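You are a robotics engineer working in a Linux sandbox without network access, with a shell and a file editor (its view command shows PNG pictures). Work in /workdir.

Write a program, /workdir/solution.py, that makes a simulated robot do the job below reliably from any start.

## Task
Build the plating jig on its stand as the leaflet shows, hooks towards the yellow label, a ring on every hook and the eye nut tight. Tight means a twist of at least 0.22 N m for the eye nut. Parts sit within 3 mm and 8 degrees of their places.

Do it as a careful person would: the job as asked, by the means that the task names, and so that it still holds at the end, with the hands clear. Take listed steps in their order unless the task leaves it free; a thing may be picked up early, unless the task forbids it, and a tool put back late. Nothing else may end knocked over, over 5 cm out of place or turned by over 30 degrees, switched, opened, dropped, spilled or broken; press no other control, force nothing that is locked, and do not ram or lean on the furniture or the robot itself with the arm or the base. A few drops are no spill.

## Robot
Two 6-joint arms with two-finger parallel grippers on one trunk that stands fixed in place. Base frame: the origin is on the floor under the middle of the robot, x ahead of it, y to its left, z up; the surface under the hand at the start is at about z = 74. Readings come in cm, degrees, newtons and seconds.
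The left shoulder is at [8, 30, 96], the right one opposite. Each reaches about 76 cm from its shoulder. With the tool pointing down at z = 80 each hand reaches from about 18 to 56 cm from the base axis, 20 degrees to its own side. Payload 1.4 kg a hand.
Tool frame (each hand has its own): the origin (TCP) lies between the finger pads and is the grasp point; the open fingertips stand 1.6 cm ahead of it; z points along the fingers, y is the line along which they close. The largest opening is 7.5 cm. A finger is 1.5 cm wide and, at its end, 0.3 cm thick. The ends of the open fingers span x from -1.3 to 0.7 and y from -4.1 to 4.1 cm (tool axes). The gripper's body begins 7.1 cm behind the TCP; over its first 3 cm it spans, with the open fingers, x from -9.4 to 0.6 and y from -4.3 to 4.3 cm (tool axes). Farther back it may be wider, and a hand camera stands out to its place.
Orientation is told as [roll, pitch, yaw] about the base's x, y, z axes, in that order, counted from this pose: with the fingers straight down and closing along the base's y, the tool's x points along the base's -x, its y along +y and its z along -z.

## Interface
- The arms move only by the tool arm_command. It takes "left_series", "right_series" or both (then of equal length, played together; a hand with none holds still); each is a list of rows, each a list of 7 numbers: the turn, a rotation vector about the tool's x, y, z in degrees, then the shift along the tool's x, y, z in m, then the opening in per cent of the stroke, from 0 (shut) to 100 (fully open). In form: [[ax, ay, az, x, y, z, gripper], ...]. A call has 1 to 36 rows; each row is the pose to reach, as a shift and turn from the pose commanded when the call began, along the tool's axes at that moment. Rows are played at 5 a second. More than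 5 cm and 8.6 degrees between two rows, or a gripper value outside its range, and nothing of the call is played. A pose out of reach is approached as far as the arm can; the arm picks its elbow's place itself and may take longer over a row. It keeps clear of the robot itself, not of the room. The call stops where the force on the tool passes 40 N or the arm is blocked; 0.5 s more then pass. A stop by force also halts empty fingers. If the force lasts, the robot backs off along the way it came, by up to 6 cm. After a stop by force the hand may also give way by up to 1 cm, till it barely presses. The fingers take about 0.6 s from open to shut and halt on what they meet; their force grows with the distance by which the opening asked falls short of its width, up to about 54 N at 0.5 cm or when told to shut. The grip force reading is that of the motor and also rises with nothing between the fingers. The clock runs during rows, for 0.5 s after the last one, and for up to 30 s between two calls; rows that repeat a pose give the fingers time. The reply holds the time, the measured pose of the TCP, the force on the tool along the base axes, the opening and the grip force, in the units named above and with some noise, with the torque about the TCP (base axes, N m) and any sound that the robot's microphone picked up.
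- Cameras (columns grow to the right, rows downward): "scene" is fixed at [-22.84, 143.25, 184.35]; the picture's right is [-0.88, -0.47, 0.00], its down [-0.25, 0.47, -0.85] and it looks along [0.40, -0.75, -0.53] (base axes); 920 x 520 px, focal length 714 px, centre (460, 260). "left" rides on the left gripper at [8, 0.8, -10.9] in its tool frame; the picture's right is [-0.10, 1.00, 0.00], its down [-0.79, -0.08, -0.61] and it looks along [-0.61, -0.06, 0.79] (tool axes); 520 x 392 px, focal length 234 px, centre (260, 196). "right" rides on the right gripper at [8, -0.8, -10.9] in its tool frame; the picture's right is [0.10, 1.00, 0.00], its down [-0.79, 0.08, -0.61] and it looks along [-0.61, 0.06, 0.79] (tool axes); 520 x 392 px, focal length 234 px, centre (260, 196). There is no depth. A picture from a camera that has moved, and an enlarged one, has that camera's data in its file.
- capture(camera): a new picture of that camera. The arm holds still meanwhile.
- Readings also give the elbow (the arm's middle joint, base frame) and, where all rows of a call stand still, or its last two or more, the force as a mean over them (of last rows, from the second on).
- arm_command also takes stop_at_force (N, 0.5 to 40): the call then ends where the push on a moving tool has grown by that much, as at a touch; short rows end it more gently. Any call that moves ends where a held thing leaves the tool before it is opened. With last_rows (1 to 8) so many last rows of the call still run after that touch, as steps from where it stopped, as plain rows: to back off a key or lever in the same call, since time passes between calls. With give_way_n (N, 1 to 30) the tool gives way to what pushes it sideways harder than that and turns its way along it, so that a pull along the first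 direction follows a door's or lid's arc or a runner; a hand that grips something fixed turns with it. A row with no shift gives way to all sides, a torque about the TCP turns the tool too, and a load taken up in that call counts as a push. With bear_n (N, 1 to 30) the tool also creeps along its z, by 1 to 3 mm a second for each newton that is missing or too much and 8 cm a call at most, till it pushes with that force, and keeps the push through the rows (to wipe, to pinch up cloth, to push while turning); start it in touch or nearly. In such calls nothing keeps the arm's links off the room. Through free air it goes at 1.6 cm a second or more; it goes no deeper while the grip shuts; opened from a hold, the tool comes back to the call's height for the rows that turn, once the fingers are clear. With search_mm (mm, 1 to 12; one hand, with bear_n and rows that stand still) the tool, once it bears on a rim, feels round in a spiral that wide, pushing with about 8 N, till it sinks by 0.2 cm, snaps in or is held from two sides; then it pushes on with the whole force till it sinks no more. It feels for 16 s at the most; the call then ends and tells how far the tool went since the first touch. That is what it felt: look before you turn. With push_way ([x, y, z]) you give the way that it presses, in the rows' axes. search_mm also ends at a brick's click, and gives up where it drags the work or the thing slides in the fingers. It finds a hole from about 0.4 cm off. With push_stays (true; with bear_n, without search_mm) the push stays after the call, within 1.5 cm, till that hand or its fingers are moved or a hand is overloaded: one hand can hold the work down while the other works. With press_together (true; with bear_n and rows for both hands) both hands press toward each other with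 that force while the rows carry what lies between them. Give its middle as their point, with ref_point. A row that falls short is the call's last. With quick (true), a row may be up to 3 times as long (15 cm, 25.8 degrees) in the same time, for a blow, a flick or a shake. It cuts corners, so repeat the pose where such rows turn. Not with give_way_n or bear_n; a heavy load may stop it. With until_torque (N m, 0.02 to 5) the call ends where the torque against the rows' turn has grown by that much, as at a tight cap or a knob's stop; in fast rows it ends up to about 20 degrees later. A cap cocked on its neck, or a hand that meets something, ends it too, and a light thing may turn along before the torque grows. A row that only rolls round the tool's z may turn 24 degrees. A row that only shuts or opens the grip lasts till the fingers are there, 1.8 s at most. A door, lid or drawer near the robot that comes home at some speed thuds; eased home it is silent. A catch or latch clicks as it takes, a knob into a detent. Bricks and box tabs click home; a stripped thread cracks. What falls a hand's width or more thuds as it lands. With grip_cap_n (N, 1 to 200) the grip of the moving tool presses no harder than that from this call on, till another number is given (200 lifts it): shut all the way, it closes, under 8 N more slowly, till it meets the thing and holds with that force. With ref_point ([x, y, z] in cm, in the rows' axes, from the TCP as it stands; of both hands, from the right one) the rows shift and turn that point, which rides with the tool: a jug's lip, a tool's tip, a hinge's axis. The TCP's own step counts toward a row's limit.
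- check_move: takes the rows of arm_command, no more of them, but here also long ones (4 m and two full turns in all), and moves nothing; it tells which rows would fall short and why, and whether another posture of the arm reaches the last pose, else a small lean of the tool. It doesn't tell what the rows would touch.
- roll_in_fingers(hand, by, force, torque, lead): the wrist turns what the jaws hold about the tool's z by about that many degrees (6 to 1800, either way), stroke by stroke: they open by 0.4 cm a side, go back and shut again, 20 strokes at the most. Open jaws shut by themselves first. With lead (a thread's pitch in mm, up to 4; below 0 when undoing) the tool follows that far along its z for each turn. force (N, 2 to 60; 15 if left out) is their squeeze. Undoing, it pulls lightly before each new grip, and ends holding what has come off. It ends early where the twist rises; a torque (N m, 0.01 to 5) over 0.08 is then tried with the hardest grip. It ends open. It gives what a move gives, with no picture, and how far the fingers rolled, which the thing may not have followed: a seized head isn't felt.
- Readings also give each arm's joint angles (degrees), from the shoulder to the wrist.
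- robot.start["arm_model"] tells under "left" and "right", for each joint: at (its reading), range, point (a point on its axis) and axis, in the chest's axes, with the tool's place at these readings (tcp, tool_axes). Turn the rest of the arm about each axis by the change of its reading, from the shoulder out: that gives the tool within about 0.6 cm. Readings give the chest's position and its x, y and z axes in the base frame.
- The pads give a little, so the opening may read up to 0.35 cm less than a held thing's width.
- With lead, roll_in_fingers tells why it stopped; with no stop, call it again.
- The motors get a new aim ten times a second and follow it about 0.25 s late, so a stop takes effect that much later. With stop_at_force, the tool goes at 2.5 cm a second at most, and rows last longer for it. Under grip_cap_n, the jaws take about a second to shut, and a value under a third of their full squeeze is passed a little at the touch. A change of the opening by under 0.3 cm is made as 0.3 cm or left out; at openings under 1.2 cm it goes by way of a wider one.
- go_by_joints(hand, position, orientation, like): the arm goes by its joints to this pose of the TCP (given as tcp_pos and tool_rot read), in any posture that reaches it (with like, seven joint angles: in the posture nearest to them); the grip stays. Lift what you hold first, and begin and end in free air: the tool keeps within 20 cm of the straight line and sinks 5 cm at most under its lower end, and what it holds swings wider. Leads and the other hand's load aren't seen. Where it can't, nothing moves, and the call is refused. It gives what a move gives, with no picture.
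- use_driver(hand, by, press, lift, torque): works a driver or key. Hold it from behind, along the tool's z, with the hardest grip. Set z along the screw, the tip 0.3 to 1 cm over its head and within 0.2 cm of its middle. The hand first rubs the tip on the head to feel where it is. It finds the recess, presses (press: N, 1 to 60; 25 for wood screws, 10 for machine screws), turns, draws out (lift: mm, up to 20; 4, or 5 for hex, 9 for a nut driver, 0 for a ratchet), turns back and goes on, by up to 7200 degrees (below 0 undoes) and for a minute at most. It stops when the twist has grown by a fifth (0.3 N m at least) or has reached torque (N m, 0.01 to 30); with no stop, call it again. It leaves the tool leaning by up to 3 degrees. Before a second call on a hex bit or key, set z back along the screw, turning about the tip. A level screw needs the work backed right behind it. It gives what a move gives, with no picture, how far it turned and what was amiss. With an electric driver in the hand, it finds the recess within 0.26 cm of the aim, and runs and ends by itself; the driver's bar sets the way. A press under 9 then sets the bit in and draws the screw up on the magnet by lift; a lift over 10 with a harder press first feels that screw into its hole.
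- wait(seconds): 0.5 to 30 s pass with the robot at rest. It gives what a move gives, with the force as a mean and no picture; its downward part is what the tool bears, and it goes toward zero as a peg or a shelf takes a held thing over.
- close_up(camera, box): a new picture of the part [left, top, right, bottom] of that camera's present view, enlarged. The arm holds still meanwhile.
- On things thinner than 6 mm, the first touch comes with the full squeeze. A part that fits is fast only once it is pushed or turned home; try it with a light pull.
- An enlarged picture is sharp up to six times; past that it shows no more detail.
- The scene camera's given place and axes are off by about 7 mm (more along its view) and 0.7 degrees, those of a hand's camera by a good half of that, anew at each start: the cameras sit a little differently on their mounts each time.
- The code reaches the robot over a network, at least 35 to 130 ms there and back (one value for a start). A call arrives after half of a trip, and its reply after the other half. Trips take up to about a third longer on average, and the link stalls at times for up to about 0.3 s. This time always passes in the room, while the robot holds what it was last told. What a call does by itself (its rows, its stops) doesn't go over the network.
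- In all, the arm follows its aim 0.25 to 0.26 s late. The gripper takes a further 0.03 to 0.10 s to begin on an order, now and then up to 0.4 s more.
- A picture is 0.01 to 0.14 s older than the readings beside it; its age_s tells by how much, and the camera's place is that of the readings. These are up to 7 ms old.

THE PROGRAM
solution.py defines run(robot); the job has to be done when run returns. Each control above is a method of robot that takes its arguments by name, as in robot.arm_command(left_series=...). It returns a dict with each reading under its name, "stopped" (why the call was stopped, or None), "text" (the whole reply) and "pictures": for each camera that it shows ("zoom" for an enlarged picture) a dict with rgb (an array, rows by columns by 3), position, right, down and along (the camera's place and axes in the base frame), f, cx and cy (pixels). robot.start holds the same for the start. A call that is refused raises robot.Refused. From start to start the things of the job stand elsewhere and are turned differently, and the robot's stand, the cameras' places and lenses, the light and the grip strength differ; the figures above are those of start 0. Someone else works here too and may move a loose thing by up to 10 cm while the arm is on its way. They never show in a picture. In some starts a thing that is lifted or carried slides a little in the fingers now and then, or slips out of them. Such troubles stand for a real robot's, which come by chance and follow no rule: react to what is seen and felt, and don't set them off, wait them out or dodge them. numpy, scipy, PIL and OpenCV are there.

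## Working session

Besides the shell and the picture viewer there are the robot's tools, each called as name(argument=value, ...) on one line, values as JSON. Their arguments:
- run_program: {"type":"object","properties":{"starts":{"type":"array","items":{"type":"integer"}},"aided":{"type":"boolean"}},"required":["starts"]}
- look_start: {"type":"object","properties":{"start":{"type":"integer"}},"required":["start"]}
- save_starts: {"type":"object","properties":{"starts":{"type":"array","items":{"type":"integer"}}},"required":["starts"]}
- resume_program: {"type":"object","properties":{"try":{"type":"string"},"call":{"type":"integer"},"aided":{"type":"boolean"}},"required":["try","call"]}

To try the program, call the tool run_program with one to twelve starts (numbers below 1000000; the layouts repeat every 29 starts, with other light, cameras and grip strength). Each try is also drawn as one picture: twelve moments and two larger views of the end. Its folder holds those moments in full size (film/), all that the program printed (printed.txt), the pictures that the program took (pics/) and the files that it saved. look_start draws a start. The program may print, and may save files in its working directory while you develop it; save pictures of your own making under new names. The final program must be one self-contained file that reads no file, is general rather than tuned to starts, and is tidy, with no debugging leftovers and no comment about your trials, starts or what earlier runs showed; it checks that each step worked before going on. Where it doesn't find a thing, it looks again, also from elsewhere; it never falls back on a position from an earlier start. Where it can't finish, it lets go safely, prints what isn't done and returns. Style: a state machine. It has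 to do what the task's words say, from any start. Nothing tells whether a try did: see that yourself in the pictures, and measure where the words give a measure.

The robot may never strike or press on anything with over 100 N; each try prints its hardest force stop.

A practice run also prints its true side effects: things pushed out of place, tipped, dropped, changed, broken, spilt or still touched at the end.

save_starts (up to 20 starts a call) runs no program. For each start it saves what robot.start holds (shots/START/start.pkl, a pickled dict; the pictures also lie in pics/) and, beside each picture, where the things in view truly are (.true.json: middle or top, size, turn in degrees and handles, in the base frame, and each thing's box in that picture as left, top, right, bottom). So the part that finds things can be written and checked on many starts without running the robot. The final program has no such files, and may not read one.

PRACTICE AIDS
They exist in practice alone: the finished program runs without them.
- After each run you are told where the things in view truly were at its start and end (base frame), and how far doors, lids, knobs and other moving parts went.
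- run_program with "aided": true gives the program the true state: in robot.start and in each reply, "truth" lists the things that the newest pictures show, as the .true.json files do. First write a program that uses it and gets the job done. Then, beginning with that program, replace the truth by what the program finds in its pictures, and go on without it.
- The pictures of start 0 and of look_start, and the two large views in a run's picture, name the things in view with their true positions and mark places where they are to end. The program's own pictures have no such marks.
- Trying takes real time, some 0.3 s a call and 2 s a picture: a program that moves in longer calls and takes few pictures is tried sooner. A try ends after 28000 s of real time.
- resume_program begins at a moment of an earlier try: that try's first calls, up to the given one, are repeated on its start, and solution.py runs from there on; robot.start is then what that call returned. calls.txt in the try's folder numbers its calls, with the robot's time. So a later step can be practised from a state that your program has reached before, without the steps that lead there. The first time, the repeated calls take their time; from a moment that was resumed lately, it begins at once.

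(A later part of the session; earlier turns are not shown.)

```bash
cd /workdir && cat src/g_job.py
```

```text
# ---------------------------------------------------------------- the job

FIRST_LOOKOUTS = ((52, 15), (52, 45), (52, -10))
LOOKOUTS = ((-17, 5), (-15, 35), (8, 33), (0, 0), (-15, -26), (2, -28), (10, -10), (-22, -8), (12, 14), (-5, 20))
AROUND = ((0, 0), (-10, 0), (0, 14), (0, -14), (10, 0))
IN_GRIP = spread(0.12, 0.03, 0.12, 1.0, 2.0, 1.0)
RING_IN_GRIP = spread(0.15, 0.04, 0.15, 5.0, 4.0, 3.0)
SLIDING = spread(0.4, 0.05, 0.4, 5.0, 10.0, 4.0)
DROPPED_IN_SLOT = spread(0.15, 1.2, 0.04, 2.0, 5.0, 1.0)
ASKEW = 6.5
FIRM_TWIST, ENOUGH_TWIST, FULL_TWIST = 0.15, 0.3, 0.35
PATIENCE, FRESH_STARTS, MOST_STEPS = 9, 2, 1200


def slant(ring):
    """Degrees by which a hanging ring is turned from its place; a round one may be spun at will."""
    return math.degrees(np.linalg.norm(rotation_vector(ring.T[:3, :3]) * [ring.kind == "triangle ring", 1, 1]))


class Builder:
    """The state machine: each state does its step, checks it and returns the next state."""

    def __init__(self, robot):
        self.bench = Bench(robot)
        self.planner = Planner(self.bench)
        self.berths, self.given_up, self.to_review, self.inspected = [], [], [], False
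        self.plan, self.planned, self.goal, self.escape = None, None, None, []
        self.troubles = self.searches = self.fresh_starts = 0
        self.swing, self.wound, self.undoing, self.firm, self.idle_twists = None, 0.0, False, False, [0.1]

    def run(self):
        state = self.survey
        for _ in range(MOST_STEPS):
            try:
                state = state()
            except (Trouble, ArithmeticError, LookupError, ValueError) as trouble:
                print(f"{state.__name__}: {trouble}")
                self.troubles += 1
                self.planner.failures += [] if self.plan is None else [(self.plan.hand, self.plan.hand.goal)]
                state = self.recover if self.troubles < 2 * PATIENCE else None
            if state is None:
                break
        self.finish()

    # ------------------------------------------------------------ finding

    def near_stand(self, offset):
        return self.bench.all_of("stand")[0].world()[:2, 3] + offset

    def scan_spot(self, spot, fallen):
        """Scans a part of the table with a hand that can see it."""
        bench, (x, y) = self.bench, spot
        points = block((x - 4, x + 4), (y - 4, y + 4), (TABLE + 1,))
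        for hand in bench.nearer_first(y):
            bench.park(hand.partner)
            if bench.go_and_see(hand, points, (28, 40) if fallen else (38, 52), (40, 75) if x > 45 else (58, 80),
                                left_out=bench.things, alone=True):
                bench.scan(hand, points, fallen)
                return

    def survey(self):
        bench = self.bench
        for hand in bench.hands:
            if hand.pose()[2, 3] < TABLE + 20:
                hand.line(shift(-8, 0, 14) @ hand.pose(), 1.0)
                bench.park(hand)
        for spot in FIRST_LOOKOUTS * 3:
            if not bench.all_of("stand"):
                self.scan_spot(spot + 2 * RANDOM.normal(size=2), False)
        for count, offset in enumerate(LOOKOUTS * 3 * len(bench.all_of("stand"))):
            if count < 5 or bench.missing():
                self.scan_spot(self.near_stand(offset) + RANDOM.normal(size=2) * count / 8, False)
        return self.begin if bench.all_of("stand") and bench.all_of("leaflet") else None

    def begin(self):
        corners = np.vstack([carry(T, shape.corners) for shape, T in self.bench.solids()])
        self.bench.surveyed, self.bench.edges = True, ConvexHull(corners[:, :2]).equations
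        stand = self.bench.all_of("stand")[0]
        nearer = min(self.bench.hands, key=lambda hand: apart(hand.origin, stand.world())[0])
        self.berths = post_berths(stand, nearer.origin[:3, 3])
        return self.choose

    def seek(self, thing):
        """Looks at a thing from up to three sides, with empty hands; says whether it is where it should be."""
        bench = self.bench
        for elevations, aside in (((12, 42), 0), ((40, 70), 25), ((20, 55), -25)):
            points = thing.corners()
            for hand in bench.nearer_first(points[0, 1]):
                azimuths = azimuth_of(points[0] - hand.origin[:3, 3]) / 2 + aside + np.array([-25, 25])
                if bench.go_and_see(hand, points, (22, 36), elevations, azimuths, [thing.parent, thing], alone=True):
                    if bench.look_at(hand, thing):
                        return True
                    break
        return False

    def dropped_in(self, thing):
        """Looks whether a lost part has dropped into a berth, or a slot of the rack, right below it."""
        slots = [Berth(kind, rack, slot, None, DROPPED_IN_SLOT)
                 for kind, slot in RING_SLOTS for rack in self.bench.all_of("rack")]
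        last_seen = thing.world()
        for berth in self.next_berths() + slots:
            if berth.kind == thing.kind and np.all(np.abs(berth.place() - last_seen)[:2, 3] < berth.catchment):
                thing.put(berth.anchor, berth.rest, berth.slack)
                if self.seek(thing):
                    if berth not in slots:
                        self.fill(berth, thing)
                    return
        thing.lose(last_seen)

    def search(self):
        """Looks for parts that have moved or fallen: where they were last, round there, then all over the table."""
        bench = self.bench
        self.searches += 1
        lost = [thing for thing in bench.things if thing.lost and not thing.sought]
        for thing in lost:
            self.dropped_in(thing)
            thing.sought = True
        kinds = {thing.kind for thing in lost} or set(bench.missing())
        spots = [thing.world()[:2, 3] + offset for thing in lost for offset in AROUND]
        for spot in spots + [self.near_stand(offset) for offset in LOOKOUTS]:
            if kinds.intersection(bench.missing()):
                self.scan_spot(spot + self.searches * RANDOM.normal(size=2), True)
        for berth in self.berths:
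            if berth.thing is not None and berth.thing.lost and berth.kind not in bench.missing():
                berth.thing = None
        return self.choose

    # ------------------------------------------------------------ choosing

    def empty_berths(self):
        return [berth for berth in self.berths if berth.thing is None and berth not in self.given_up]

    def next_berths(self):
        """The empty berths of the leaflet's next step."""
        empty = self.empty_berths()
        return [berth for berth in empty if berth is empty[0] or berth.kind == empty[0].kind in RING_KINDS]

    def loose(self, *kinds):
        """The parts of these kinds that are still to be used, nearest first."""
        placed = [berth.thing for berth in self.berths]
        parts = [thing for kind in kinds for thing in self.bench.all_of(kind)
                 if thing not in placed and not thing.tries["given up"]]
        return sorted(parts, key=lambda thing: thing.world()[0, 3])

    def choose(self):
        berths = self.next_berths()
        if any(thing.lost and not thing.sought for thing in self.bench.things):
            return self.search
        if self.to_review and not any(berth.kind in RING_KINDS for berth in berths):
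            return self.review
        if not berths:
            return None if self.inspected else self.inspect
        things = self.loose(berths[0].kind)
        if not things and self.searches < 2:
            return self.search
        if self.troubles >= PATIENCE:
            return self.start_afresh if self.fresh_starts < FRESH_STARTS else self.give_up
        if things and things[0].kind == "nut" and things[0].support() == "stand":
            return self.face_nut
        self.planner.whim = np.clip(0.5 * (self.troubles - 1), 0, 2)
        plans = (self.planner.ring_plans(things, berths) if berths[0].kind in RING_KINDS else
                 self.planner.stack_plans(self.loose(*STACK_KINDS), self.empty_berths()))
        clearing = self.planner.clearing_plans(self.loose(*STACK_KINDS, *RING_KINDS))
        self.plan = next(filter(None, itertools.chain(clearing, plans)), None)
        return self.rethink if self.plan is None else self.reach

    def rethink(self):
        """No plan was found; postures that have failed get another chance."""
        self.troubles += 1 if self.planner.failures else PATIENCE // 3
        self.planner.failures = []
        return self.choose

    def start_afresh(self):
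        """A step keeps failing: forgets its parts that lie on the table, so that they are sought anew."""
        for thing in self.loose(self.next_berths()[0].kind):
            thing.tries.clear()
            if thing.parent is None:
                thing.lose(thing.world())
        self.troubles, self.searches, self.fresh_starts, self.planner.failures = 0, 0, self.fresh_starts + 1, []
        return self.choose

    def give_up(self):
        """Goes on without one ring; without a part of the stack nothing more can be built."""
        berths = self.next_berths()
        self.given_up += berths[:1] if berths[0].kind in RING_KINDS else self.berths
        if self.plan is not None and self.plan.thing.kind == berths[0].kind:
            self.plan.thing.tries["given up"] += 1
        self.troubles = self.fresh_starts = 0
        return self.choose

    # ------------------------------------------------------------ picking

    def reach(self):
        """Brings the open hand before the part and looks whether that is still as planned."""
        bench, (hand, thing, grasp, hold, _) = self.bench, self.plan
        hand.opening, self.planned = hold.width + GAPE, thing.world() @ grasp
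        bench.make_room(hand, self.planned @ shift(z=[-STAND_OFF, 0]))
        bench.travel(hand, self.planned @ shift(z=-STAND_OFF))
        thing.stir(0.3)
        if not bench.look_at(hand, thing):
            if thing.support() == "table" or thing.support() != "hand" and not self.seek(thing):
                thing.lose(thing.world())
            raise Trouble(f"the {thing.kind} does not show before the hand")
        return self.grasp

    def grasp_pose(self, most_shift, most_turn):
        """Where the tool grips the part by the newest beliefs, which must not be too far from what was planned."""
        T = self.plan.thing.world() @ self.plan.grasp
        distance, angle = apart(self.planned, T)
        if distance > most_shift or angle > most_turn:
            raise Trouble(f"the {self.plan.thing.kind} is not as it was seen")
        return T

    def grasp(self):
        """Looks again from close by, moves the fingers round the part and shuts them."""
        hand, thing, grasp, hold, _ = self.plan
        near, lying = self.grasp_pose(1.2, 12) @ shift(z=-1.5), thing.support() == "table"
        self.escape = [hand.pose()]
        if not hand.line(near, 0.4):
            raise Trouble(f"the hand was stopped before the {thing.kind}")
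        self.bench.look_at(hand, thing)
        T = shift(z=-0.12 * min(thing.tries["missed"], 2) * lying) @ self.grasp_pose(1.8, 17)
        ran = hand.line(T, 0.2, free=False)
        hand.settle(T, 1.2 * unit(-T[:3, 2] + [0, 0, 0.5 * lying]), np.array([0.2, 0.2, 0.2]))
        if not ran or np.linalg.norm(hand.miss(T)) > 0.6:
            hand.adrift = True
            raise Trouble(f"the fingers did not get round the {thing.kind}")
        error = step_of(inverse(hand.pose()) @ thing.world() @ grasp)
        if not max(hold.width - 0.5, 0.1) < hand.grip(0, 4) < hold.width + 0.4:
            thing.tries["missed"] += hand.width < hold.width
            raise Trouble(f"the {thing.kind} is not between the fingers")
        thing.tries["missed"] = 0
        held, support = nudge(error * [1, 0, 1, 0, 1, 0]) @ inverse(grasp), thing.support()
        thing.put(hand.tool, held, in_own_axes(RING_IN_GRIP if thing.kind in RING_KINDS else IN_GRIP, held),
                  in_own_axes(SLIDING, held))
        hand.load, hand.hold, self.escape = thing, hold, []
        if support == "hand":
            return self.part_hands
        if not hold.lifts:
            return self.pull
        return self.unhook if support == "bar" else self.lift

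    def lift(self):
        """Raises the part. A ring that binds in its slot is held loosely and wagged, or else left there."""
        hand, thing = self.plan.hand, self.plan.thing
        start = hand.pose()
        T = shift(z=LIFT) @ start
        hand.line(T, 0.3, free=False)
        if hand.miss(T)[2] < -LIFT / 2:
            hand.grip(0, 2, LOOSE_SQUEEZE)
            hand.stir_round(T, 0.35, 0.0)
            hand.grip(0, 3)
            thing.stir(0.7)
        if hand.miss(T)[2] < -LIFT / 2:
            hand.line(start, 0.2, free=False)
            hand.load, self.escape = None, [start @ shift(z=-STAND_OFF)]
            thing.lose(thing.world())
            raise Trouble(f"the {thing.kind} does not come up")
        self.bench.look(hand, [thing])
        return self.bring

    def pull(self):
        self.goal = self.plan.berth.rest
        self.plan.hand.line(self.way_in()[-1], 0.25, free=False)
        return self.release

    def offer(self):
        """Holds a ring out for the other hand, which takes it in a way that suits a hook."""
        bench, (giver, ring, *_) = self.bench, self.plan
        ring.tries["offered"] += 1
        self.troubles += ring.tries["offered"] > 2
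        found = self.planner.handover(giver, self.next_berths()) if ring.tries["offered"] % 5 else None
        if found is None:
            return self.put_aside
        joints, plan = found
        bench.park(plan.hand)
        bench.travel(giver, giver.frames(joints)[-1])
        held, (azimuth, elevation) = ring.T, bearing(ring.world()[:3, 0] * np.sign(ring.world()[1, 0] * giver.sign))
        if bench.go_and_see(plan.hand, ring.corners(), (20, 34), elevation + np.array([-35, 35]),
                            azimuth + np.array([-40, 40]), [ring]):
            ring.stir(0.5)
            bench.look(plan.hand, [ring])
        bench.look(giver, [ring])
        if apart(held, ring.T)[0] > 0.6:
            return self.offer
        self.plan, bench.giver = plan, giver.parts() + [(CAMERA, giver.pose())]
        return self.reach

    def part_hands(self):
        taker, giver = self.plan.hand, self.plan.hand.partner
        giver.load, self.bench.giver = None, []
        giver.grip(giver.hold.width + LET_GO, 3)
        giver.line(giver.pose() @ shift(z=-2 * STAND_OFF), 0.3)
        self.bench.park(giver)
        self.bench.look(taker, [taker.load])
        return self.bring

    # ------------------------------------------------------------ placing

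    def way_in(self):
        """The tool's poses on the way into the berth, by the newest beliefs."""
        return self.plan.berth.base() @ self.plan.berth.way @ self.goal @ inverse(self.plan.thing.T)

    def bring(self):
        """Carries the part to where the way into a berth begins."""
        hand, thing, _, _, berth = self.plan
< truncated lines 309-383 >
...self.plan.hand, self.on_post(rise)
        hand.line(T, pace, free=False)
        if hand.miss(T)[2] > tolerance and self.past_shoulder():
            hand.grip(0, 2, LOOSE_SQUEEZE)
            hand.line(T, 0.1, free=False)
        for radius, press in ((0.15, 0.7), (0.25, 1.5), (0.35, 2.0), (0.2, 4.0)):
            if hand.miss(T)[2] > tolerance:
                hand.stir_round(T, radius, press)
        if hand.miss(T)[2] > tolerance and not self.past_shoulder():
            raise Trouble(f"the {self.plan.thing.kind} does not go down the post")
        return hand.miss(T)[2] <= tolerance

    def past_shoulder(self):
        return self.plan.hand.miss(self.on_post(self.plan.berth.entry - 3.0))[2] < 0

    def watch_hook(self, whole_bar=False):
        """Looks at bar and ring, first from the front; says for each look whether they showed."""
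        _, ring, _, _, berth = self.plan
        bar, seen = berth.anchor, []
        points = np.vstack([ring.corners(), carry(berth.place(), ring.shape.corners)])
        for hand in self.watchers(points, (-40, 40), (8, 40), 12):
            if whole_bar:
                self.bench.look(hand, [bar.parent, bar], bar.corners())
            seen.append(self.bench.look(hand, [bar, ring], points, 2.5))
        return np.array(seen, bool)

    def way_over_hook(self):
        """The way in, but with the hook aimed at the middle of what the fingers leave open of the ring."""
        way, ring = self.way_in(), self.plan.thing
        outward = unit(self.goal[:3, :3] @ (carry(inverse(ring.T), (0, 0, 1.2)) * [0, 1, 1]))
        return shift(*np.outer([0.3, 0.3, 0.3, 0.15, 0], self.plan.berth.base()[:3, :3] @ outward).T) @ way

    def hang(self):
        """Slips the ring over its hook and looks whether it is round it."""
        hand, ring, _, _, berth = self.plan
        bar = berth.anchor
        bar.stir(0.8)
        for share in (0.2, 0.7, 0.7):
            held = ring.T
            ring.stir(share)
            if not self.watch_hook(whole_bar=True).any(0).all():
                raise Trouble(f"the {ring.kind} does not show before its hook")
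            if apart(held, ring.T)[0] < 0.5:
                break
        way = self.way_over_hook()
        self.bench.make_room(hand, way)
        self.escape = [way[0]]
        hand.line(way[1], 0.15)
        hand.settle(way[1], -1.2 * berth.base()[:3, 0], np.array([0.5, 0.25, 0.25]))
        self.escape = [way[2], way[0]]
        hand.trace(np.concatenate([between(hand.pose(), way[2]), between(way[2], way[3])]), 0.1, free=False)
        bar.stir(0.8)
        ring.stir(0.4)
        seen = self.watch_hook().any(0).all()
        x, y, z = (inverse(berth.base() @ berth.dip) @ ring.world())[:3, 3]
        if not seen or x < -0.65 or math.hypot(y, z) > 1.2:
            raise Trouble(f"the {ring.kind} did not go over its hook")
        return self.seat

    def unhook(self):
        """A ring that hung askew has been gripped again; this takes it off its hook, to hang it anew."""
        hand, ring, _, _, berth = self.plan
        berth.thing, self.goal = None, pose((inverse(berth.base()) @ ring.world())[:3, :3], berth.rest[:3, 3])
        self.escape = list(self.way_over_hook()[[3, 2, 0]])
        self.back_out(0.12)
        ring.stir(1.0)
        self.bench.look(hand, [ring])
        return self.bring

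    def seat(self):
        way = self.way_over_hook()
        self.escape = list(way[[3, 2, 0]])
        self.plan.hand.line(way[-1], 0.1, free=False)
        return self.release

    def set_down(self):
        self.plan.thing.stir(0.15)
        self.bench.look(self.plan.hand, [self.plan.thing])
        self.plan.hand.line(self.way_in()[-1], 0.2, free=False)
        return self.release

    def put_aside(self):
        """Sets the held part on a free spot of the table, to take it anew."""
        berth = self.planner.aside(self.plan.hand)
        if berth is None:
            raise Trouble(f"there is no room for the {self.plan.thing.kind}")
        self.plan, self.troubles = self.plan._replace(berth=berth), self.troubles + 1
        return self.bring

    def release(self):
        hand, thing, _, hold, berth = self.plan
        hand.load, self.escape = None, [hand.pose() @ shift(z=-STAND_OFF)]
        thing.put(berth.anchor, berth.rest, berth.slack)
        hand.grip(hold.width + LET_GO, 3)
        self.back_out()
        return self.check_ring if thing.support() == "bar" else self.check

    def check(self):
        hand, thing, _, _, berth = self.plan
        if not (self.bench.look_at(hand, thing) or self.seek(thing)):
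            thing.lose(thing.world())
            raise Trouble(f"the {thing.kind} does not show where it was put")
        if berth.anchor is None:
            thing.tries["moved"] += 1
        else:
            self.fill(berth, thing)
        return self.choose

    def check_ring(self):
        """A ring counts as hung when it shows from the front."""
        _, ring, _, _, berth = self.plan
        berth.anchor.stir(0.4)
        self.fill(berth, ring)
        self.to_review = sorted((each for each in self.berths if each.anchor is berth.anchor),
                                key=lambda each: each.rest[1, 3])
        if not (self.watch_hook()[:-1, 1].any() or self.seek(ring)):
            ring.lose(ring.world())
            raise Trouble(f"the {ring.kind} is not on its hook")
        return self.choose

    def review(self):
        """Looks at a ring of a full bar from one side, in doubt from both; if it hangs askew, it is hung anew."""
        bench, berth, seen = self.bench, self.to_review.pop(), False
        ring, self.plan, self.troubles = berth.thing, None, 0
        if ring is None or ring.lost:
            return self.choose
        ring.put(berth.anchor, berth.rest, berth.slack)
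        ring.stir(1.0)
        berth.anchor.stir(0.4)
        for hand in bench.nearer_first(berth.base()[1, 3]):
            if (not seen or slant(ring) > ASKEW - 2) and bench.go_and_see(
                    hand, ring.corners(), (20, 32), (10, 38), np.array([-13, 13]) - 45 * hand.sign,
                    [berth.anchor, ring], alone=True):
                seen = bench.look_at(hand, ring) or seen
        if not (seen or self.seek(ring)):
            ring.lose(ring.world())
        elif slant(ring) > ASKEW and ring.tries["askew"] < 2:
            ring.tries["askew"] += 1
            self.to_review.append(berth)
            self.plan = self.planner.direct([ring], [berth])
        return self.choose if self.plan is None else self.reach

    def fill(self, berth, thing):
        """Books a part as placed; a bar brings four hooks. The nut counts only once it is tight."""
        if thing.kind != "nut":
            berth.thing, self.inspected, self.planner.failures = thing, False, []
            self.troubles = self.searches = self.fresh_starts = 0
        if thing.kind == "bar":
            kind = RING_KINDS[sum(each.kind == "bar" and each.thing is not None for each in self.berths) - 1]
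            after = self.berths.index(berth) + 1
            self.berths[after:after] = [HookBerth(kind, thing, place) for place in HOOK_PLACES]

    def inspect(self):
        """Looks once more at every ring, as later steps may have knocked one off."""
        hooks = [berth for berth in self.berths if berth.kind in RING_KINDS and berth.thing is not None]
        for berth in sorted(hooks, key=lambda berth: berth.rest[1, 3]):
            ring, sought = berth.thing, berth.thing.lost
            ring.put(berth.anchor, berth.rest, berth.slack)
            berth.anchor.stir(0.4)
            if not self.seek(ring):
                ring.lose(ring.world())
                ring.sought = sought
        self.inspected = True
        return self.choose

    # ------------------------------------------------------------ the nut

    def round_stud(self, T, degrees):
        """Poses that carry T clockwise round the stud, sinking with the thread."""
        base, angles = self.plan.berth.base(), np.linspace(0, degrees, int(abs(degrees) / 3) + 1)
        return base @ shift(z=-THREAD_LEAD * angles / 360) @ turn("z", -angles) @ inverse(base) @ T

    def stroke(self):
        """Where the next stroke grips the nut's eye, flat or across, and how far it can turn from there."""
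        nut, (_, pitch, middle, half, _), sense = self.plan.thing, self.swing, -1 if self.undoing else 1
        unused = (half + 5 + sense * (middle - azimuth_of(nut.world()[:, 0]))) % 90
        eye = carry(self.plan.berth.base(), (0, 0, nut.T[2, 3] + EYE_CENTRE))
        T = shift(*eye) @ pointing(middle + sense * (half + 5 - unused), pitch) @ shift(z=-0.2)
        return T, sense * max(2 * half - unused, 6)

    def face_nut(self):
        """Brings an open hand before the nut on the stud."""
        self.back_out()
        nut = self.loose("nut")[0]
        self.swing = self.firm and self.planner.swing(nut, True) or self.planner.swing(nut, False)
        if self.swing is None:
            return self.rethink
        hand = self.swing.hand
        self.plan = Plan(hand, nut, None, Hold(None, WIDE_GAPE - GAPE, 0), self.next_berths()[0])
        hand.opening = WIDE_GAPE
        self.bench.park(hand.partner)
        self.bench.travel(hand, self.stroke()[0] @ shift(z=-STAND_OFF))
        self.bench.look_at(hand, nut)
        return self.wind

    def twist(self):
        return self.plan.hand.reply[self.plan.hand.side + "_wrist_torque"][2]

    def wind(self):
        """One stroke: the open hand swings back round the nut's eye, grips it and turns it."""
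        hand, nut = self.plan.hand, self.plan.thing
        hand.line(self.stroke()[0], 1.0)
        self.escape = [hand.pose() @ shift(z=-STAND_OFF)]
        nut.stir(0.4)
        if not self.bench.look_at(hand, nut):
            nut.lose(nut.world())
            raise Trouble("the nut does not show on the stud")
        T, degrees = self.stroke()
        distance, angle = apart(hand.pose(), T)
        if distance > 0.35 or angle > 5:
            hand.line(T, 0.5)
        else:
            T = shift(*-hand.miss(T)) @ hand.pose()
        if hand.grip(0, 3) < 0.3:
            raise Trouble("the nut is not between the fingers")
        before = hand.pose()
        ran = hand.trace(self.round_stud(T, degrees), 0.55, free=False, press=1.0,
                         until_torque=0.6 if self.undoing else 0.27)
        self.book_turn(before)
        if not self.undoing and (not ran or self.twist() > np.median(self.idle_twists) + 0.12):
            return self.tighten
        self.idle_twists += [] if self.undoing else [self.twist()]
        hand.grip(WIDE_GAPE, 3)
        self.undoing, self.firm = self.undoing and self.wound > -90 and ran, False
        return self.next_stroke()

    def next_stroke(self, afresh=False):
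        if self.wound > 8 * 360 or self.plan.thing.tries["firm"] > 10:
            raise Trouble("the nut does not come tight")
        return self.face_nut if afresh or self.swing.flat else self.wind

    def book_turn(self, before):
        """Moves the nut by as much as the hand has turned it."""
        hand, nut, _, _, berth = self.plan
        turned = (azimuth_of(before[:, 1]) - azimuth_of(hand.pose()[:, 1]) + 180) % 360 - 180
        nut.T = berth.rest = shift(z=-THREAD_LEAD * turned / 360) @ nut.T @ turn("z", -turned)
        self.wound += turned
        self.escape = [hand.pose() @ shift(z=-STAND_OFF)]

    def tighten(self):
        """Turns on in small steps and reads the twist, less what the arm's own friction shows as twist.

        The eye would twist out of a grip across it, so a nut that has come firm is gripped flat for the rest.
        """
        hand, nut, _, _, berth = self.plan
        before, twists = hand.pose(), [0.0]
        regrip = hand.width > 1.5 and self.planner.swing(nut, True) is not None
        path, spare = hand.solve(self.round_stud(before, 24)[1:])
        for goal in path[np.minimum.accumulate(spare) > 0]:
            hand.steer([goal] * 3, free=False)
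            twists.append(self.twist() - np.median(self.idle_twists))
            slack = len(twists) > 3 and twists[-1] < max(max(twists) - 0.07, 0.08)
            if slack or twists[-1] > (FIRM_TWIST if regrip else FULL_TWIST):
                break
        hand.line(hand.pose(), 0.3, free=False)
        self.book_turn(before)
        hand.grip(WIDE_GAPE, 3)
        self.firm = max(twists) > FIRM_TWIST
        if regrip or max(twists) < ENOUGH_TWIST - 0.01 * min(nut.tries["firm"], 5):
            nut.tries["firm"] += self.firm
            return self.next_stroke(afresh=regrip and self.firm)
        if self.wound < 540 and nut.T[2, 3] > NUT_SEAT + 0.25:
            self.undoing, self.firm = True, False
            raise Trouble("the nut binds above its seat")
        berth.thing, self.troubles = nut, 0
        self.back_out()
        return self.choose

    # ------------------------------------------------------------ when things go wrong, and the end

    def back_out(self, pace=0.25):
        """Leaves a tight place by the poses noted on the way in."""
        while self.escape:
            try:
                self.plan.hand.line(self.escape.pop(0), pace, free=False)
            except Trouble as trouble:
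                print(f"backing out: {trouble}")

    def recover(self):
        """Backs out, then goes on with the part if it is still held."""
        if not self.berths:
            return self.survey
        if self.escape and self.plan.hand.load is None:
            self.plan.hand.grip(self.plan.hold.width + GAPE, 3)
        self.back_out()
        self.bench.giver = []
        for hand in self.bench.hands:
            if hand.load is not None:
                hand.grip(0)
                self.plan = Plan(hand, hand.load, None, hand.hold, self.plan.berth)
                return self.bring if hand.hold.lifts else self.release
        return self.choose

    def finish(self):
        """Lets go of what is still held, takes the hands clear and tells what is not done."""
        self.bench.giver = []
        for hand in self.bench.hands:
            try:
                if hand.load is not None:
                    height, hand.load = hand.load.corners()[:, 2].min() - TABLE, None
                    hand.line(shift(z=-height) @ hand.pose(), 0.2, free=False, stop_at_force=20)
                    hand.grip(hand.hold.width + GAPE, 3)
                self.bench.park(hand)
            except Trouble as trouble:
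                print(f"the {hand.side} hand is not clear: {trouble}")
        left = Counter(berth.kind for berth in self.berths if berth.thing is None or berth.thing.lost)
        if not self.berths:
            print("Not done: nothing is built, as the stand or the leaflet was not found.")
        elif left:
            print("Not done:", ", ".join(f"{count} x {kind}" for kind, count in left.items()))
        else:
            print("The jig is built.")


def run(robot):
    Builder(robot).run()
```

```bash
cd /workdir && sed -n 305,388p src/g_job.py; sed -n 870,975p runs/029_start177/log.txt | cut -c1-260
```

```text
    def bring(self):
        """Carries the part to where the way into a berth begins."""
        hand, thing, _, _, berth = self.plan
        berths = [each for each in self.next_berths() if each.kind == thing.kind and self.troubles < PATIENCE]
        found = self.planner.deliver(hand, [berth] if berth.anchor is None else berths)
        if found is None:
            return self.offer if thing.kind in RING_KINDS and berths else self.put_aside
        berth, self.goal = found
        self.plan = self.plan._replace(berth=berth)
        self.bench.make_room(hand, self.way_in()[:1])
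        self.bench.travel(hand, self.way_in()[0])
        if berth.anchor is None:
            return self.set_down
        return self.hang if thing.kind in RING_KINDS else self.thread

    def watchers(self, points, azimuths, elevations, leeway):
        """The free hand, if it can be brought to see the points, if need be with some leeway, and the working one."""
        hand, thing, _, _, berth = self.plan
        for wider in (0, leeway):
            angles = elevations + wider * np.array([-0.3, 0.6]), azimuths + wider * np.array([-1, 1])
            if self.bench.go_and_see(hand.partner, points, (22, 36 + wider / 3), *angles, [berth.anchor, thing]):
                return [hand.partner, hand]
        return [hand]

    def watch_stud(self):
        """Looks at the part over the stud; says whether it showed, and the stud or the washer on it."""
        hand, thing, _, _, berth = self.plan
        azimuths = np.sort(azimuth_of(hand.pose()[:, 2]) + hand.sign * np.array([50, 105]))
        points = carry(berth.base(), block((-0.7, 0.7), (-0.7, 0.7), (STUD_TOP - 2.5, STUD_TOP + 3)))
        washers = [each.thing for each in self.berths if each.kind == "washer" and each.thing is not None]
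        seen = np.array([self.bench.look(each, [berth.anchor, *washers, thing], points)
                         for each in self.watchers(points, azimuths, (8, 35), 25)[::-1]], bool)
        return seen[:, :-1].any() and seen[:, -1].any()

    def thread(self):
        """Brings the part over the stud, then lowers it down the post."""
        hand, thing, _, _, berth = self.plan
        berth.anchor.stir(0.2)
        thing.stir(0.15)
        if not self.watch_stud():
            raise Trouble(f"the {thing.kind} does not show over the stud")
        tolerance = {"tube": 0.25, "bar": 0.15}.get(thing.kind, 0.08)
        for _ in range(3):
            T = self.on_post(berth.entry + 0.6)
            hand.line(T, 0.15)
            hand.settle(T, (0, 0, 1.2), np.array([tolerance, tolerance, 0.45]))
            self.watch_stud()
            if np.linalg.norm(hand.miss(self.on_post(0))[:2]) < 1.5 * tolerance:
                break
        self.escape = [self.way_in()[0]]
        if thing.kind == "nut":
            berth.rest, self.wound, self.undoing, self.firm = self.goal, 0.0, False, False
            self.lower(-0.25, 0.08, 0.5)
            return self.release
        self.lower(berth.entry - 1.0, 0.08, 0.6)
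        return self.slide

    def slide(self):
        """Takes the part past the post's shoulder and down to its berth."""
        hand, berth = self.plan.hand, self.plan.berth
        self.bench.make_room(hand, self.way_in())
        stages = [(berth.entry - 3.4, 0.12, 0.7)] * int(berth.entry > 3.5)
        stages += [(rise, 0.35, 1.5) for rise in berth.way[2:-1, 2, 3]] + [(0, 0.3, 0.4)]
        for stage in stages:
            if not self.lower(*stage):
                break
        return self.release

    def on_post(self, rise):
        """The tool's pose when the part is so high above its berth."""
        return self.plan.berth.base() @ shift(z=rise) @ self.goal @ inverse(self.plan.thing.T)

    def lower(self, rise, pace, tolerance):
        """Lowers the part and says whether it got there; where it catches, stirs it with more and more pressure.

        A part that jams below the post's shoulder is held loosely, so that it can straighten itself.
        """
        hand, T = self.plan.hand, self.on_post(rise)
        hand.line(T, pace, free=False)
        if hand.miss(T)[2] > tolerance and self.past_shoulder():
            hand.grip(0, 2, LOOSE_SQUEEZE)
            hand.line(T, 0.1, free=False)
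        for radius, press in ((0.15, 0.7), (0.25, 1.5), (0.35, 2.0), (0.2, 4.0)):
[901s c505]   p225 l f796 small ring ok q0.88 n78 s1 [-0.14  0.01  0.07 -0.06 -4.69  0.1 ]
[901s c505] == grasp cpu 106
[903s c506]   mv l 5 at [ 39.64 -27.58  79.46] miss [ 0.07 -0.04  0.03] 0.2 F [-2.0, 6.1, 2.4] w 2.34 0.0
[903s c507]   p226 l f719 rack ok q0.71 n368 s1 [-0.03  0.01  0.04 -0.15 -0.05  0.12]
[903s c507]   p226 l f719 small ring ok q0.88 n73 s0 [-0.04  0.05  0.04  0.06  0.22  0.11]
[906s c508]   mv l 8 at [ 40.31 -28.53  78.77] miss [-0.14 -0.04  0.09] 0.4 F [-3.7, 7.4, 2.4] w 2.34 0.0
[908s c509]   mv l 9 at [ 40.29 -28.56  78.49] miss [-0.16 -0.08 -0.15] 0.4 F [-2.8, 6.0, 1.0] w 2.34 0.1
[910s c510]   grip (0, 4) 0.48 54.9
[910s c510] == lift cpu 107
[912s c511]   mv l 6 at [ 39.88 -28.91  81.62] miss [-0.33 -0.25  0.11] 1.5 F [1.0, -5.0, -2.0] w 0.35 55.0
[912s c512]   p227 l f972 small ring NO q0.50 n128 s29 [  0.83  -0.27   0.5   -6.4  -27.98   1.11]
[912s c512] == bring cpu 107
[918s c513]   mv r 21 at [ 18.57 -37.26 103.99] miss [0.12 0.07 0.02] 0.3 F [1.4, 0.1, 2.3] w 1.76 0.1
[923s c514]   mv l 21 at [47.85 10.75 98.75] miss [-0.19  0.11  0.01] 0.2 F [2.7, -4.0, 0.0] w 0.35 54.7
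[923s c514] == hang cpu 107
[923s c515]   p228 l f234 stand ok q0.85 n20 s2 [ 0.01  0.33 -0.03  0.43  0.1   0.09]
[923s c515]   p228 l f234 bar ok q0.96 n156 s1 [ 0.05  0.    0.17 -0.39 -0.85 -0.26]
[923s c516]   p229 l f595 bar ok q0.86 n152 s0 [-0.04  0.    0.05  0.02  0.38  0.04]
[923s c516]   p229 l f595 small ring NO q0.22 n84 s9 [ 0.62  0.04 -0.01 -3.3  -8.95 -8.8 ]
[923s c516] !! hang: the small ring does not show before its hook
[923s c516] == recover cpu 108
[925s c517]   grip (0,) 0.35 55.1
[925s c517] == bring cpu 108
[926s c518]   mv l 1 at [48.06 10.56 98.83] miss [-0.02 -0.18  0.02] 0.2 F [-3.2, 3.7, -1.0] w 0.35 55.5
[926s c518] == hang cpu 108
[926s c519]   p230 l f234 stand ok q0.79 n19 s1 [ 0.08 -0.03 -0.23 -0.03  0.01  0.02]
[926s c519]   p230 l f234 bar ok q0.97 n157 s1 [ 0.   -0.01 -0.02 -0.11 -1.06 -0.08]
[926s c520]   p231 l f602 bar ok q0.94 n165 s2 [-0.1  -0.01  0.21 -0.33 -1.48 -0.15]
[926s c520]   p231 l f602 small ring NO q0.10 n80 s6 [ 0.38 -0.09  0.03 -0.66 -8.37 -8.53]
[926s c520] !! hang: the small ring does not show before its hook
[926s c520] == recover cpu 109
[928s c521]   grip (0,) 0.35 55.2
[928s c521] == bring cpu 109
[930s c522]   mv l 8 at [48.04 18.92 98.42] miss [-0.03  0.09 -0.14] 0.2 F [3.4, -3.7, 0.1] w 0.35 55.0
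[930s c522] == hang cpu 109
[930s c523]   p232 l f234 stand ok q0.71 n31 s3 [0.01 0.26 0.29 0.37 0.04 0.13]
[930s c523]   p232 l f234 bar ok q0.97 n116 s2 [ 0.07 -0.    0.12 -0.77 -0.5  -0.38]
[930s c524]   p233 l f599 bar ok q0.82 n151 s1 [-0.08  0.07  0.12 -0.4   1.04 -0.29]
[930s c524]   p233 l f599 small ring NO q0.56 n77 s31 [  0.96  -0.49  -0.39  -7.32  -0.18 -30.47]
[930s c524] !! hang: the small ring does not show before its hook
[930s c524] == recover cpu 110
[932s c525]   grip (0,) 0.35 55.3
[932s c525] == bring cpu 110
[933s c526]   mv l 2 at [48.25 18.82 98.77] miss [ 0.05 -0.06  0.26] 0.4 F [-1.0, -1.3, -2.8] w 0.35 54.6
[933s c526] == hang cpu 110
[933s c527]   p234 l f234 stand ok q0.72 n36 s0 [ 0.03  0.02  0.1   0.03 -0.05  0.02]
[933s c527]   p234 l f234 bar ok q0.97 n117 s0 [ 0.03 -0.    0.03 -0.34 -0.44  0.03]
[933s c528]   p235 l f617 bar ok q0.83 n152 s0 [-0.05  0.05  0.08  0.1   0.14  0.03]
[933s c528]   p235 l f617 small ring NO q0.52 n83 s32 [  0.97  -0.45  -0.22  -5.36  -0.99 -30.83]
[933s c528] !! hang: the small ring does not show before its hook
[933s c528] == recover cpu 110
[935s c529]   grip (0,) 0.35 54.8
[935s c529] == bring cpu 110
[938s c530]   mv l 9 at [48.18 18.85 97.48] miss [-0.04  0.05 -0.  ] 0.8 F [-2.3, 4.2, 0.0] w 0.35 55.1
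[938s c530] == hang cpu 111
[938s c531]   p236 l f278 stand ok q0.96 n23 s2 [-0.23  0.13  0.03  0.12  0.29  0.28]
[938s c531]   p236 l f278 bar ok q0.99 n156 s1 [-0.02 -0.04 -0.03  0.99 -0.28 -0.17]
[938s c532]   p237 l f664 bar ok q0.84 n171 s1 [-0.07  0.03  0.09  0.16 -0.25  0.16]
[938s c532]   p237 l f664 small ring NO q0.50 n94 s38 [  1.05  -0.23  -0.22  -3.06  12.08 -26.99]
[938s c532] !! hang: the small ring does not show before its hook
[938s c532] == recover cpu 111
[940s c533]   grip (0,) 0.35 55.0
[940s c533] == bring cpu 111
[941s c534]   mv l 2 at [48.01 18.89 97.39] miss [-0.14  0.11 -0.1 ] 0.3 F [0.5, 1.5, 0.8] w 0.35 55.1
[941s c534] == hang cpu 111
[941s c535]   p238 l f234 stand ok q1.00 n24 s2 [-0.22  0.07  0.14  0.12  0.23  0.07]
[941s c535]   p238 l f234 bar ok q0.96 n134 s0 [-0.02 -0.02  0.01 -0.02 -0.4  -0.21]
[941s c536]   p239 l f636 bar ok q0.85 n169 s1 [-0.06  0.03  0.06  0.19  0.38  0.2 ]
[941s c536]   p239 l f636 small ring NO q0.58 n77 s30 [  1.05  -0.24  -0.25  -2.75  14.42 -27.06]
[941s c536] !! hang: the small ring does not show before its hook
[941s c536] == recover cpu 112
[943s c537]   grip (0,) 0.35 55.8
[943s c537] == bring cpu 112
[948s c538]   mv l 16 at [47.74 11.46 99.05] miss [-0.16  0.39 -0.11] 0.6 F [2.5, -4.0, -0.2] w 0.35 55.3
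[948s c538] == hang cpu 112
[948s c539]   p240 l f276 stand ok q0.92 n37 s6 [0.07 0.45 0.06 0.19 0.25 0.49]
[948s c539]   p240 l f276 bar ok q0.94 n176 s4 [ 0.22 -0.01 -0.18  0.91 -0.04  1.01]
[948s c540]   p241 l f581 bar ok q0.79 n156 s1 [ 0.03  0.02 -0.04 -0.15 -0.68 -0.16]
[948s c540]   p241 l f581 small ring NO q0.37 n63 s22 [  0.54  -0.7   -0.12  -4.62  -9.61 -24.27]
[948s c540] !! hang: the small ring does not show before its hook
[948s c540] == recover cpu 113
[949s c541]   grip (0,) 0.35 55.2
[949s c541] == bring cpu 113
[951s c542]   mv l 4 at [48.05 11.18 99.23] miss [-0.09  0.05  0.13] 0.4 F [3.0, -3.0, 0.0] w 0.35 54.6
[951s c542] == hang cpu 113
[951s c543]   p242 l f277 stand ok q0.92 n37 s2 [ 0.05 -0.12  0.18  0.04 -0.19  0.02]
[951s c543]   p242 l f277 bar ok q0.97 n183 s1 [ 0.06 -0.05 -0.12  0.03 -0.67  0.09]
[951s c544]   p243 l f619 bar ok q0.80 n188 s1 [-0.03  0.    0.02 -0.03 -0.32 -0.03]
[951s c544]   p243 l f619 small ring NO q0.19 n99 s4 [  0.66   0.36   0.14   0.47 -10.7   -1.39]
[951s c544] !! hang: the small ring does not show before its hook
[951s c544] == recover cpu 113
[953s c545]   grip (0,) 0.35 55.4
[953s c545] == bring cpu 113
[955s c546]   mv l 7 at [47.97 18.94 98.96] miss [-0.12 -0.04 -0.09] 0.1 F [3.2, -3.8, 0.3] w 0.35 54.8
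[955s c546] == hang cpu 114
[955s c547]   p244 l f277 stand ok q0.71 n24 s1 [ 0.09  0.11  0.19  0.12 -0.14  0.06]
[955s c547]   p244 l f277 bar ok q0.97 n151 s0 [ 0.04 -0.04 -0.02 -0.31 -0.77 -0.06]
[955s c548]   p245 l f598 bar ok q0.82 n157 s3 [-0.03 -0.   -0.02 -0.93  1.92 -0.65]
[955s c548]   p245 l f598 small ring NO q0.00 n67 s10 [-0.44 -0.51  0.13  2.56 -7.91 -0.26]
[955s c548] !! hang: the small ring does not show before its hook
[955s c548] == recover cpu 114
[957s c549]   grip (0,) 0.35 55.5
[957s c549] == bring cpu 114
[957s c549] == put_aside cpu 114
[957s c549] == bring cpu 116
[964s c550]   mv l 17 at [45.24 21.74 80.7 ] miss [-0.13 -0.04  0.04] 0.1 F [0.0, -1.8, 2.7] w 0.35 54.9
```

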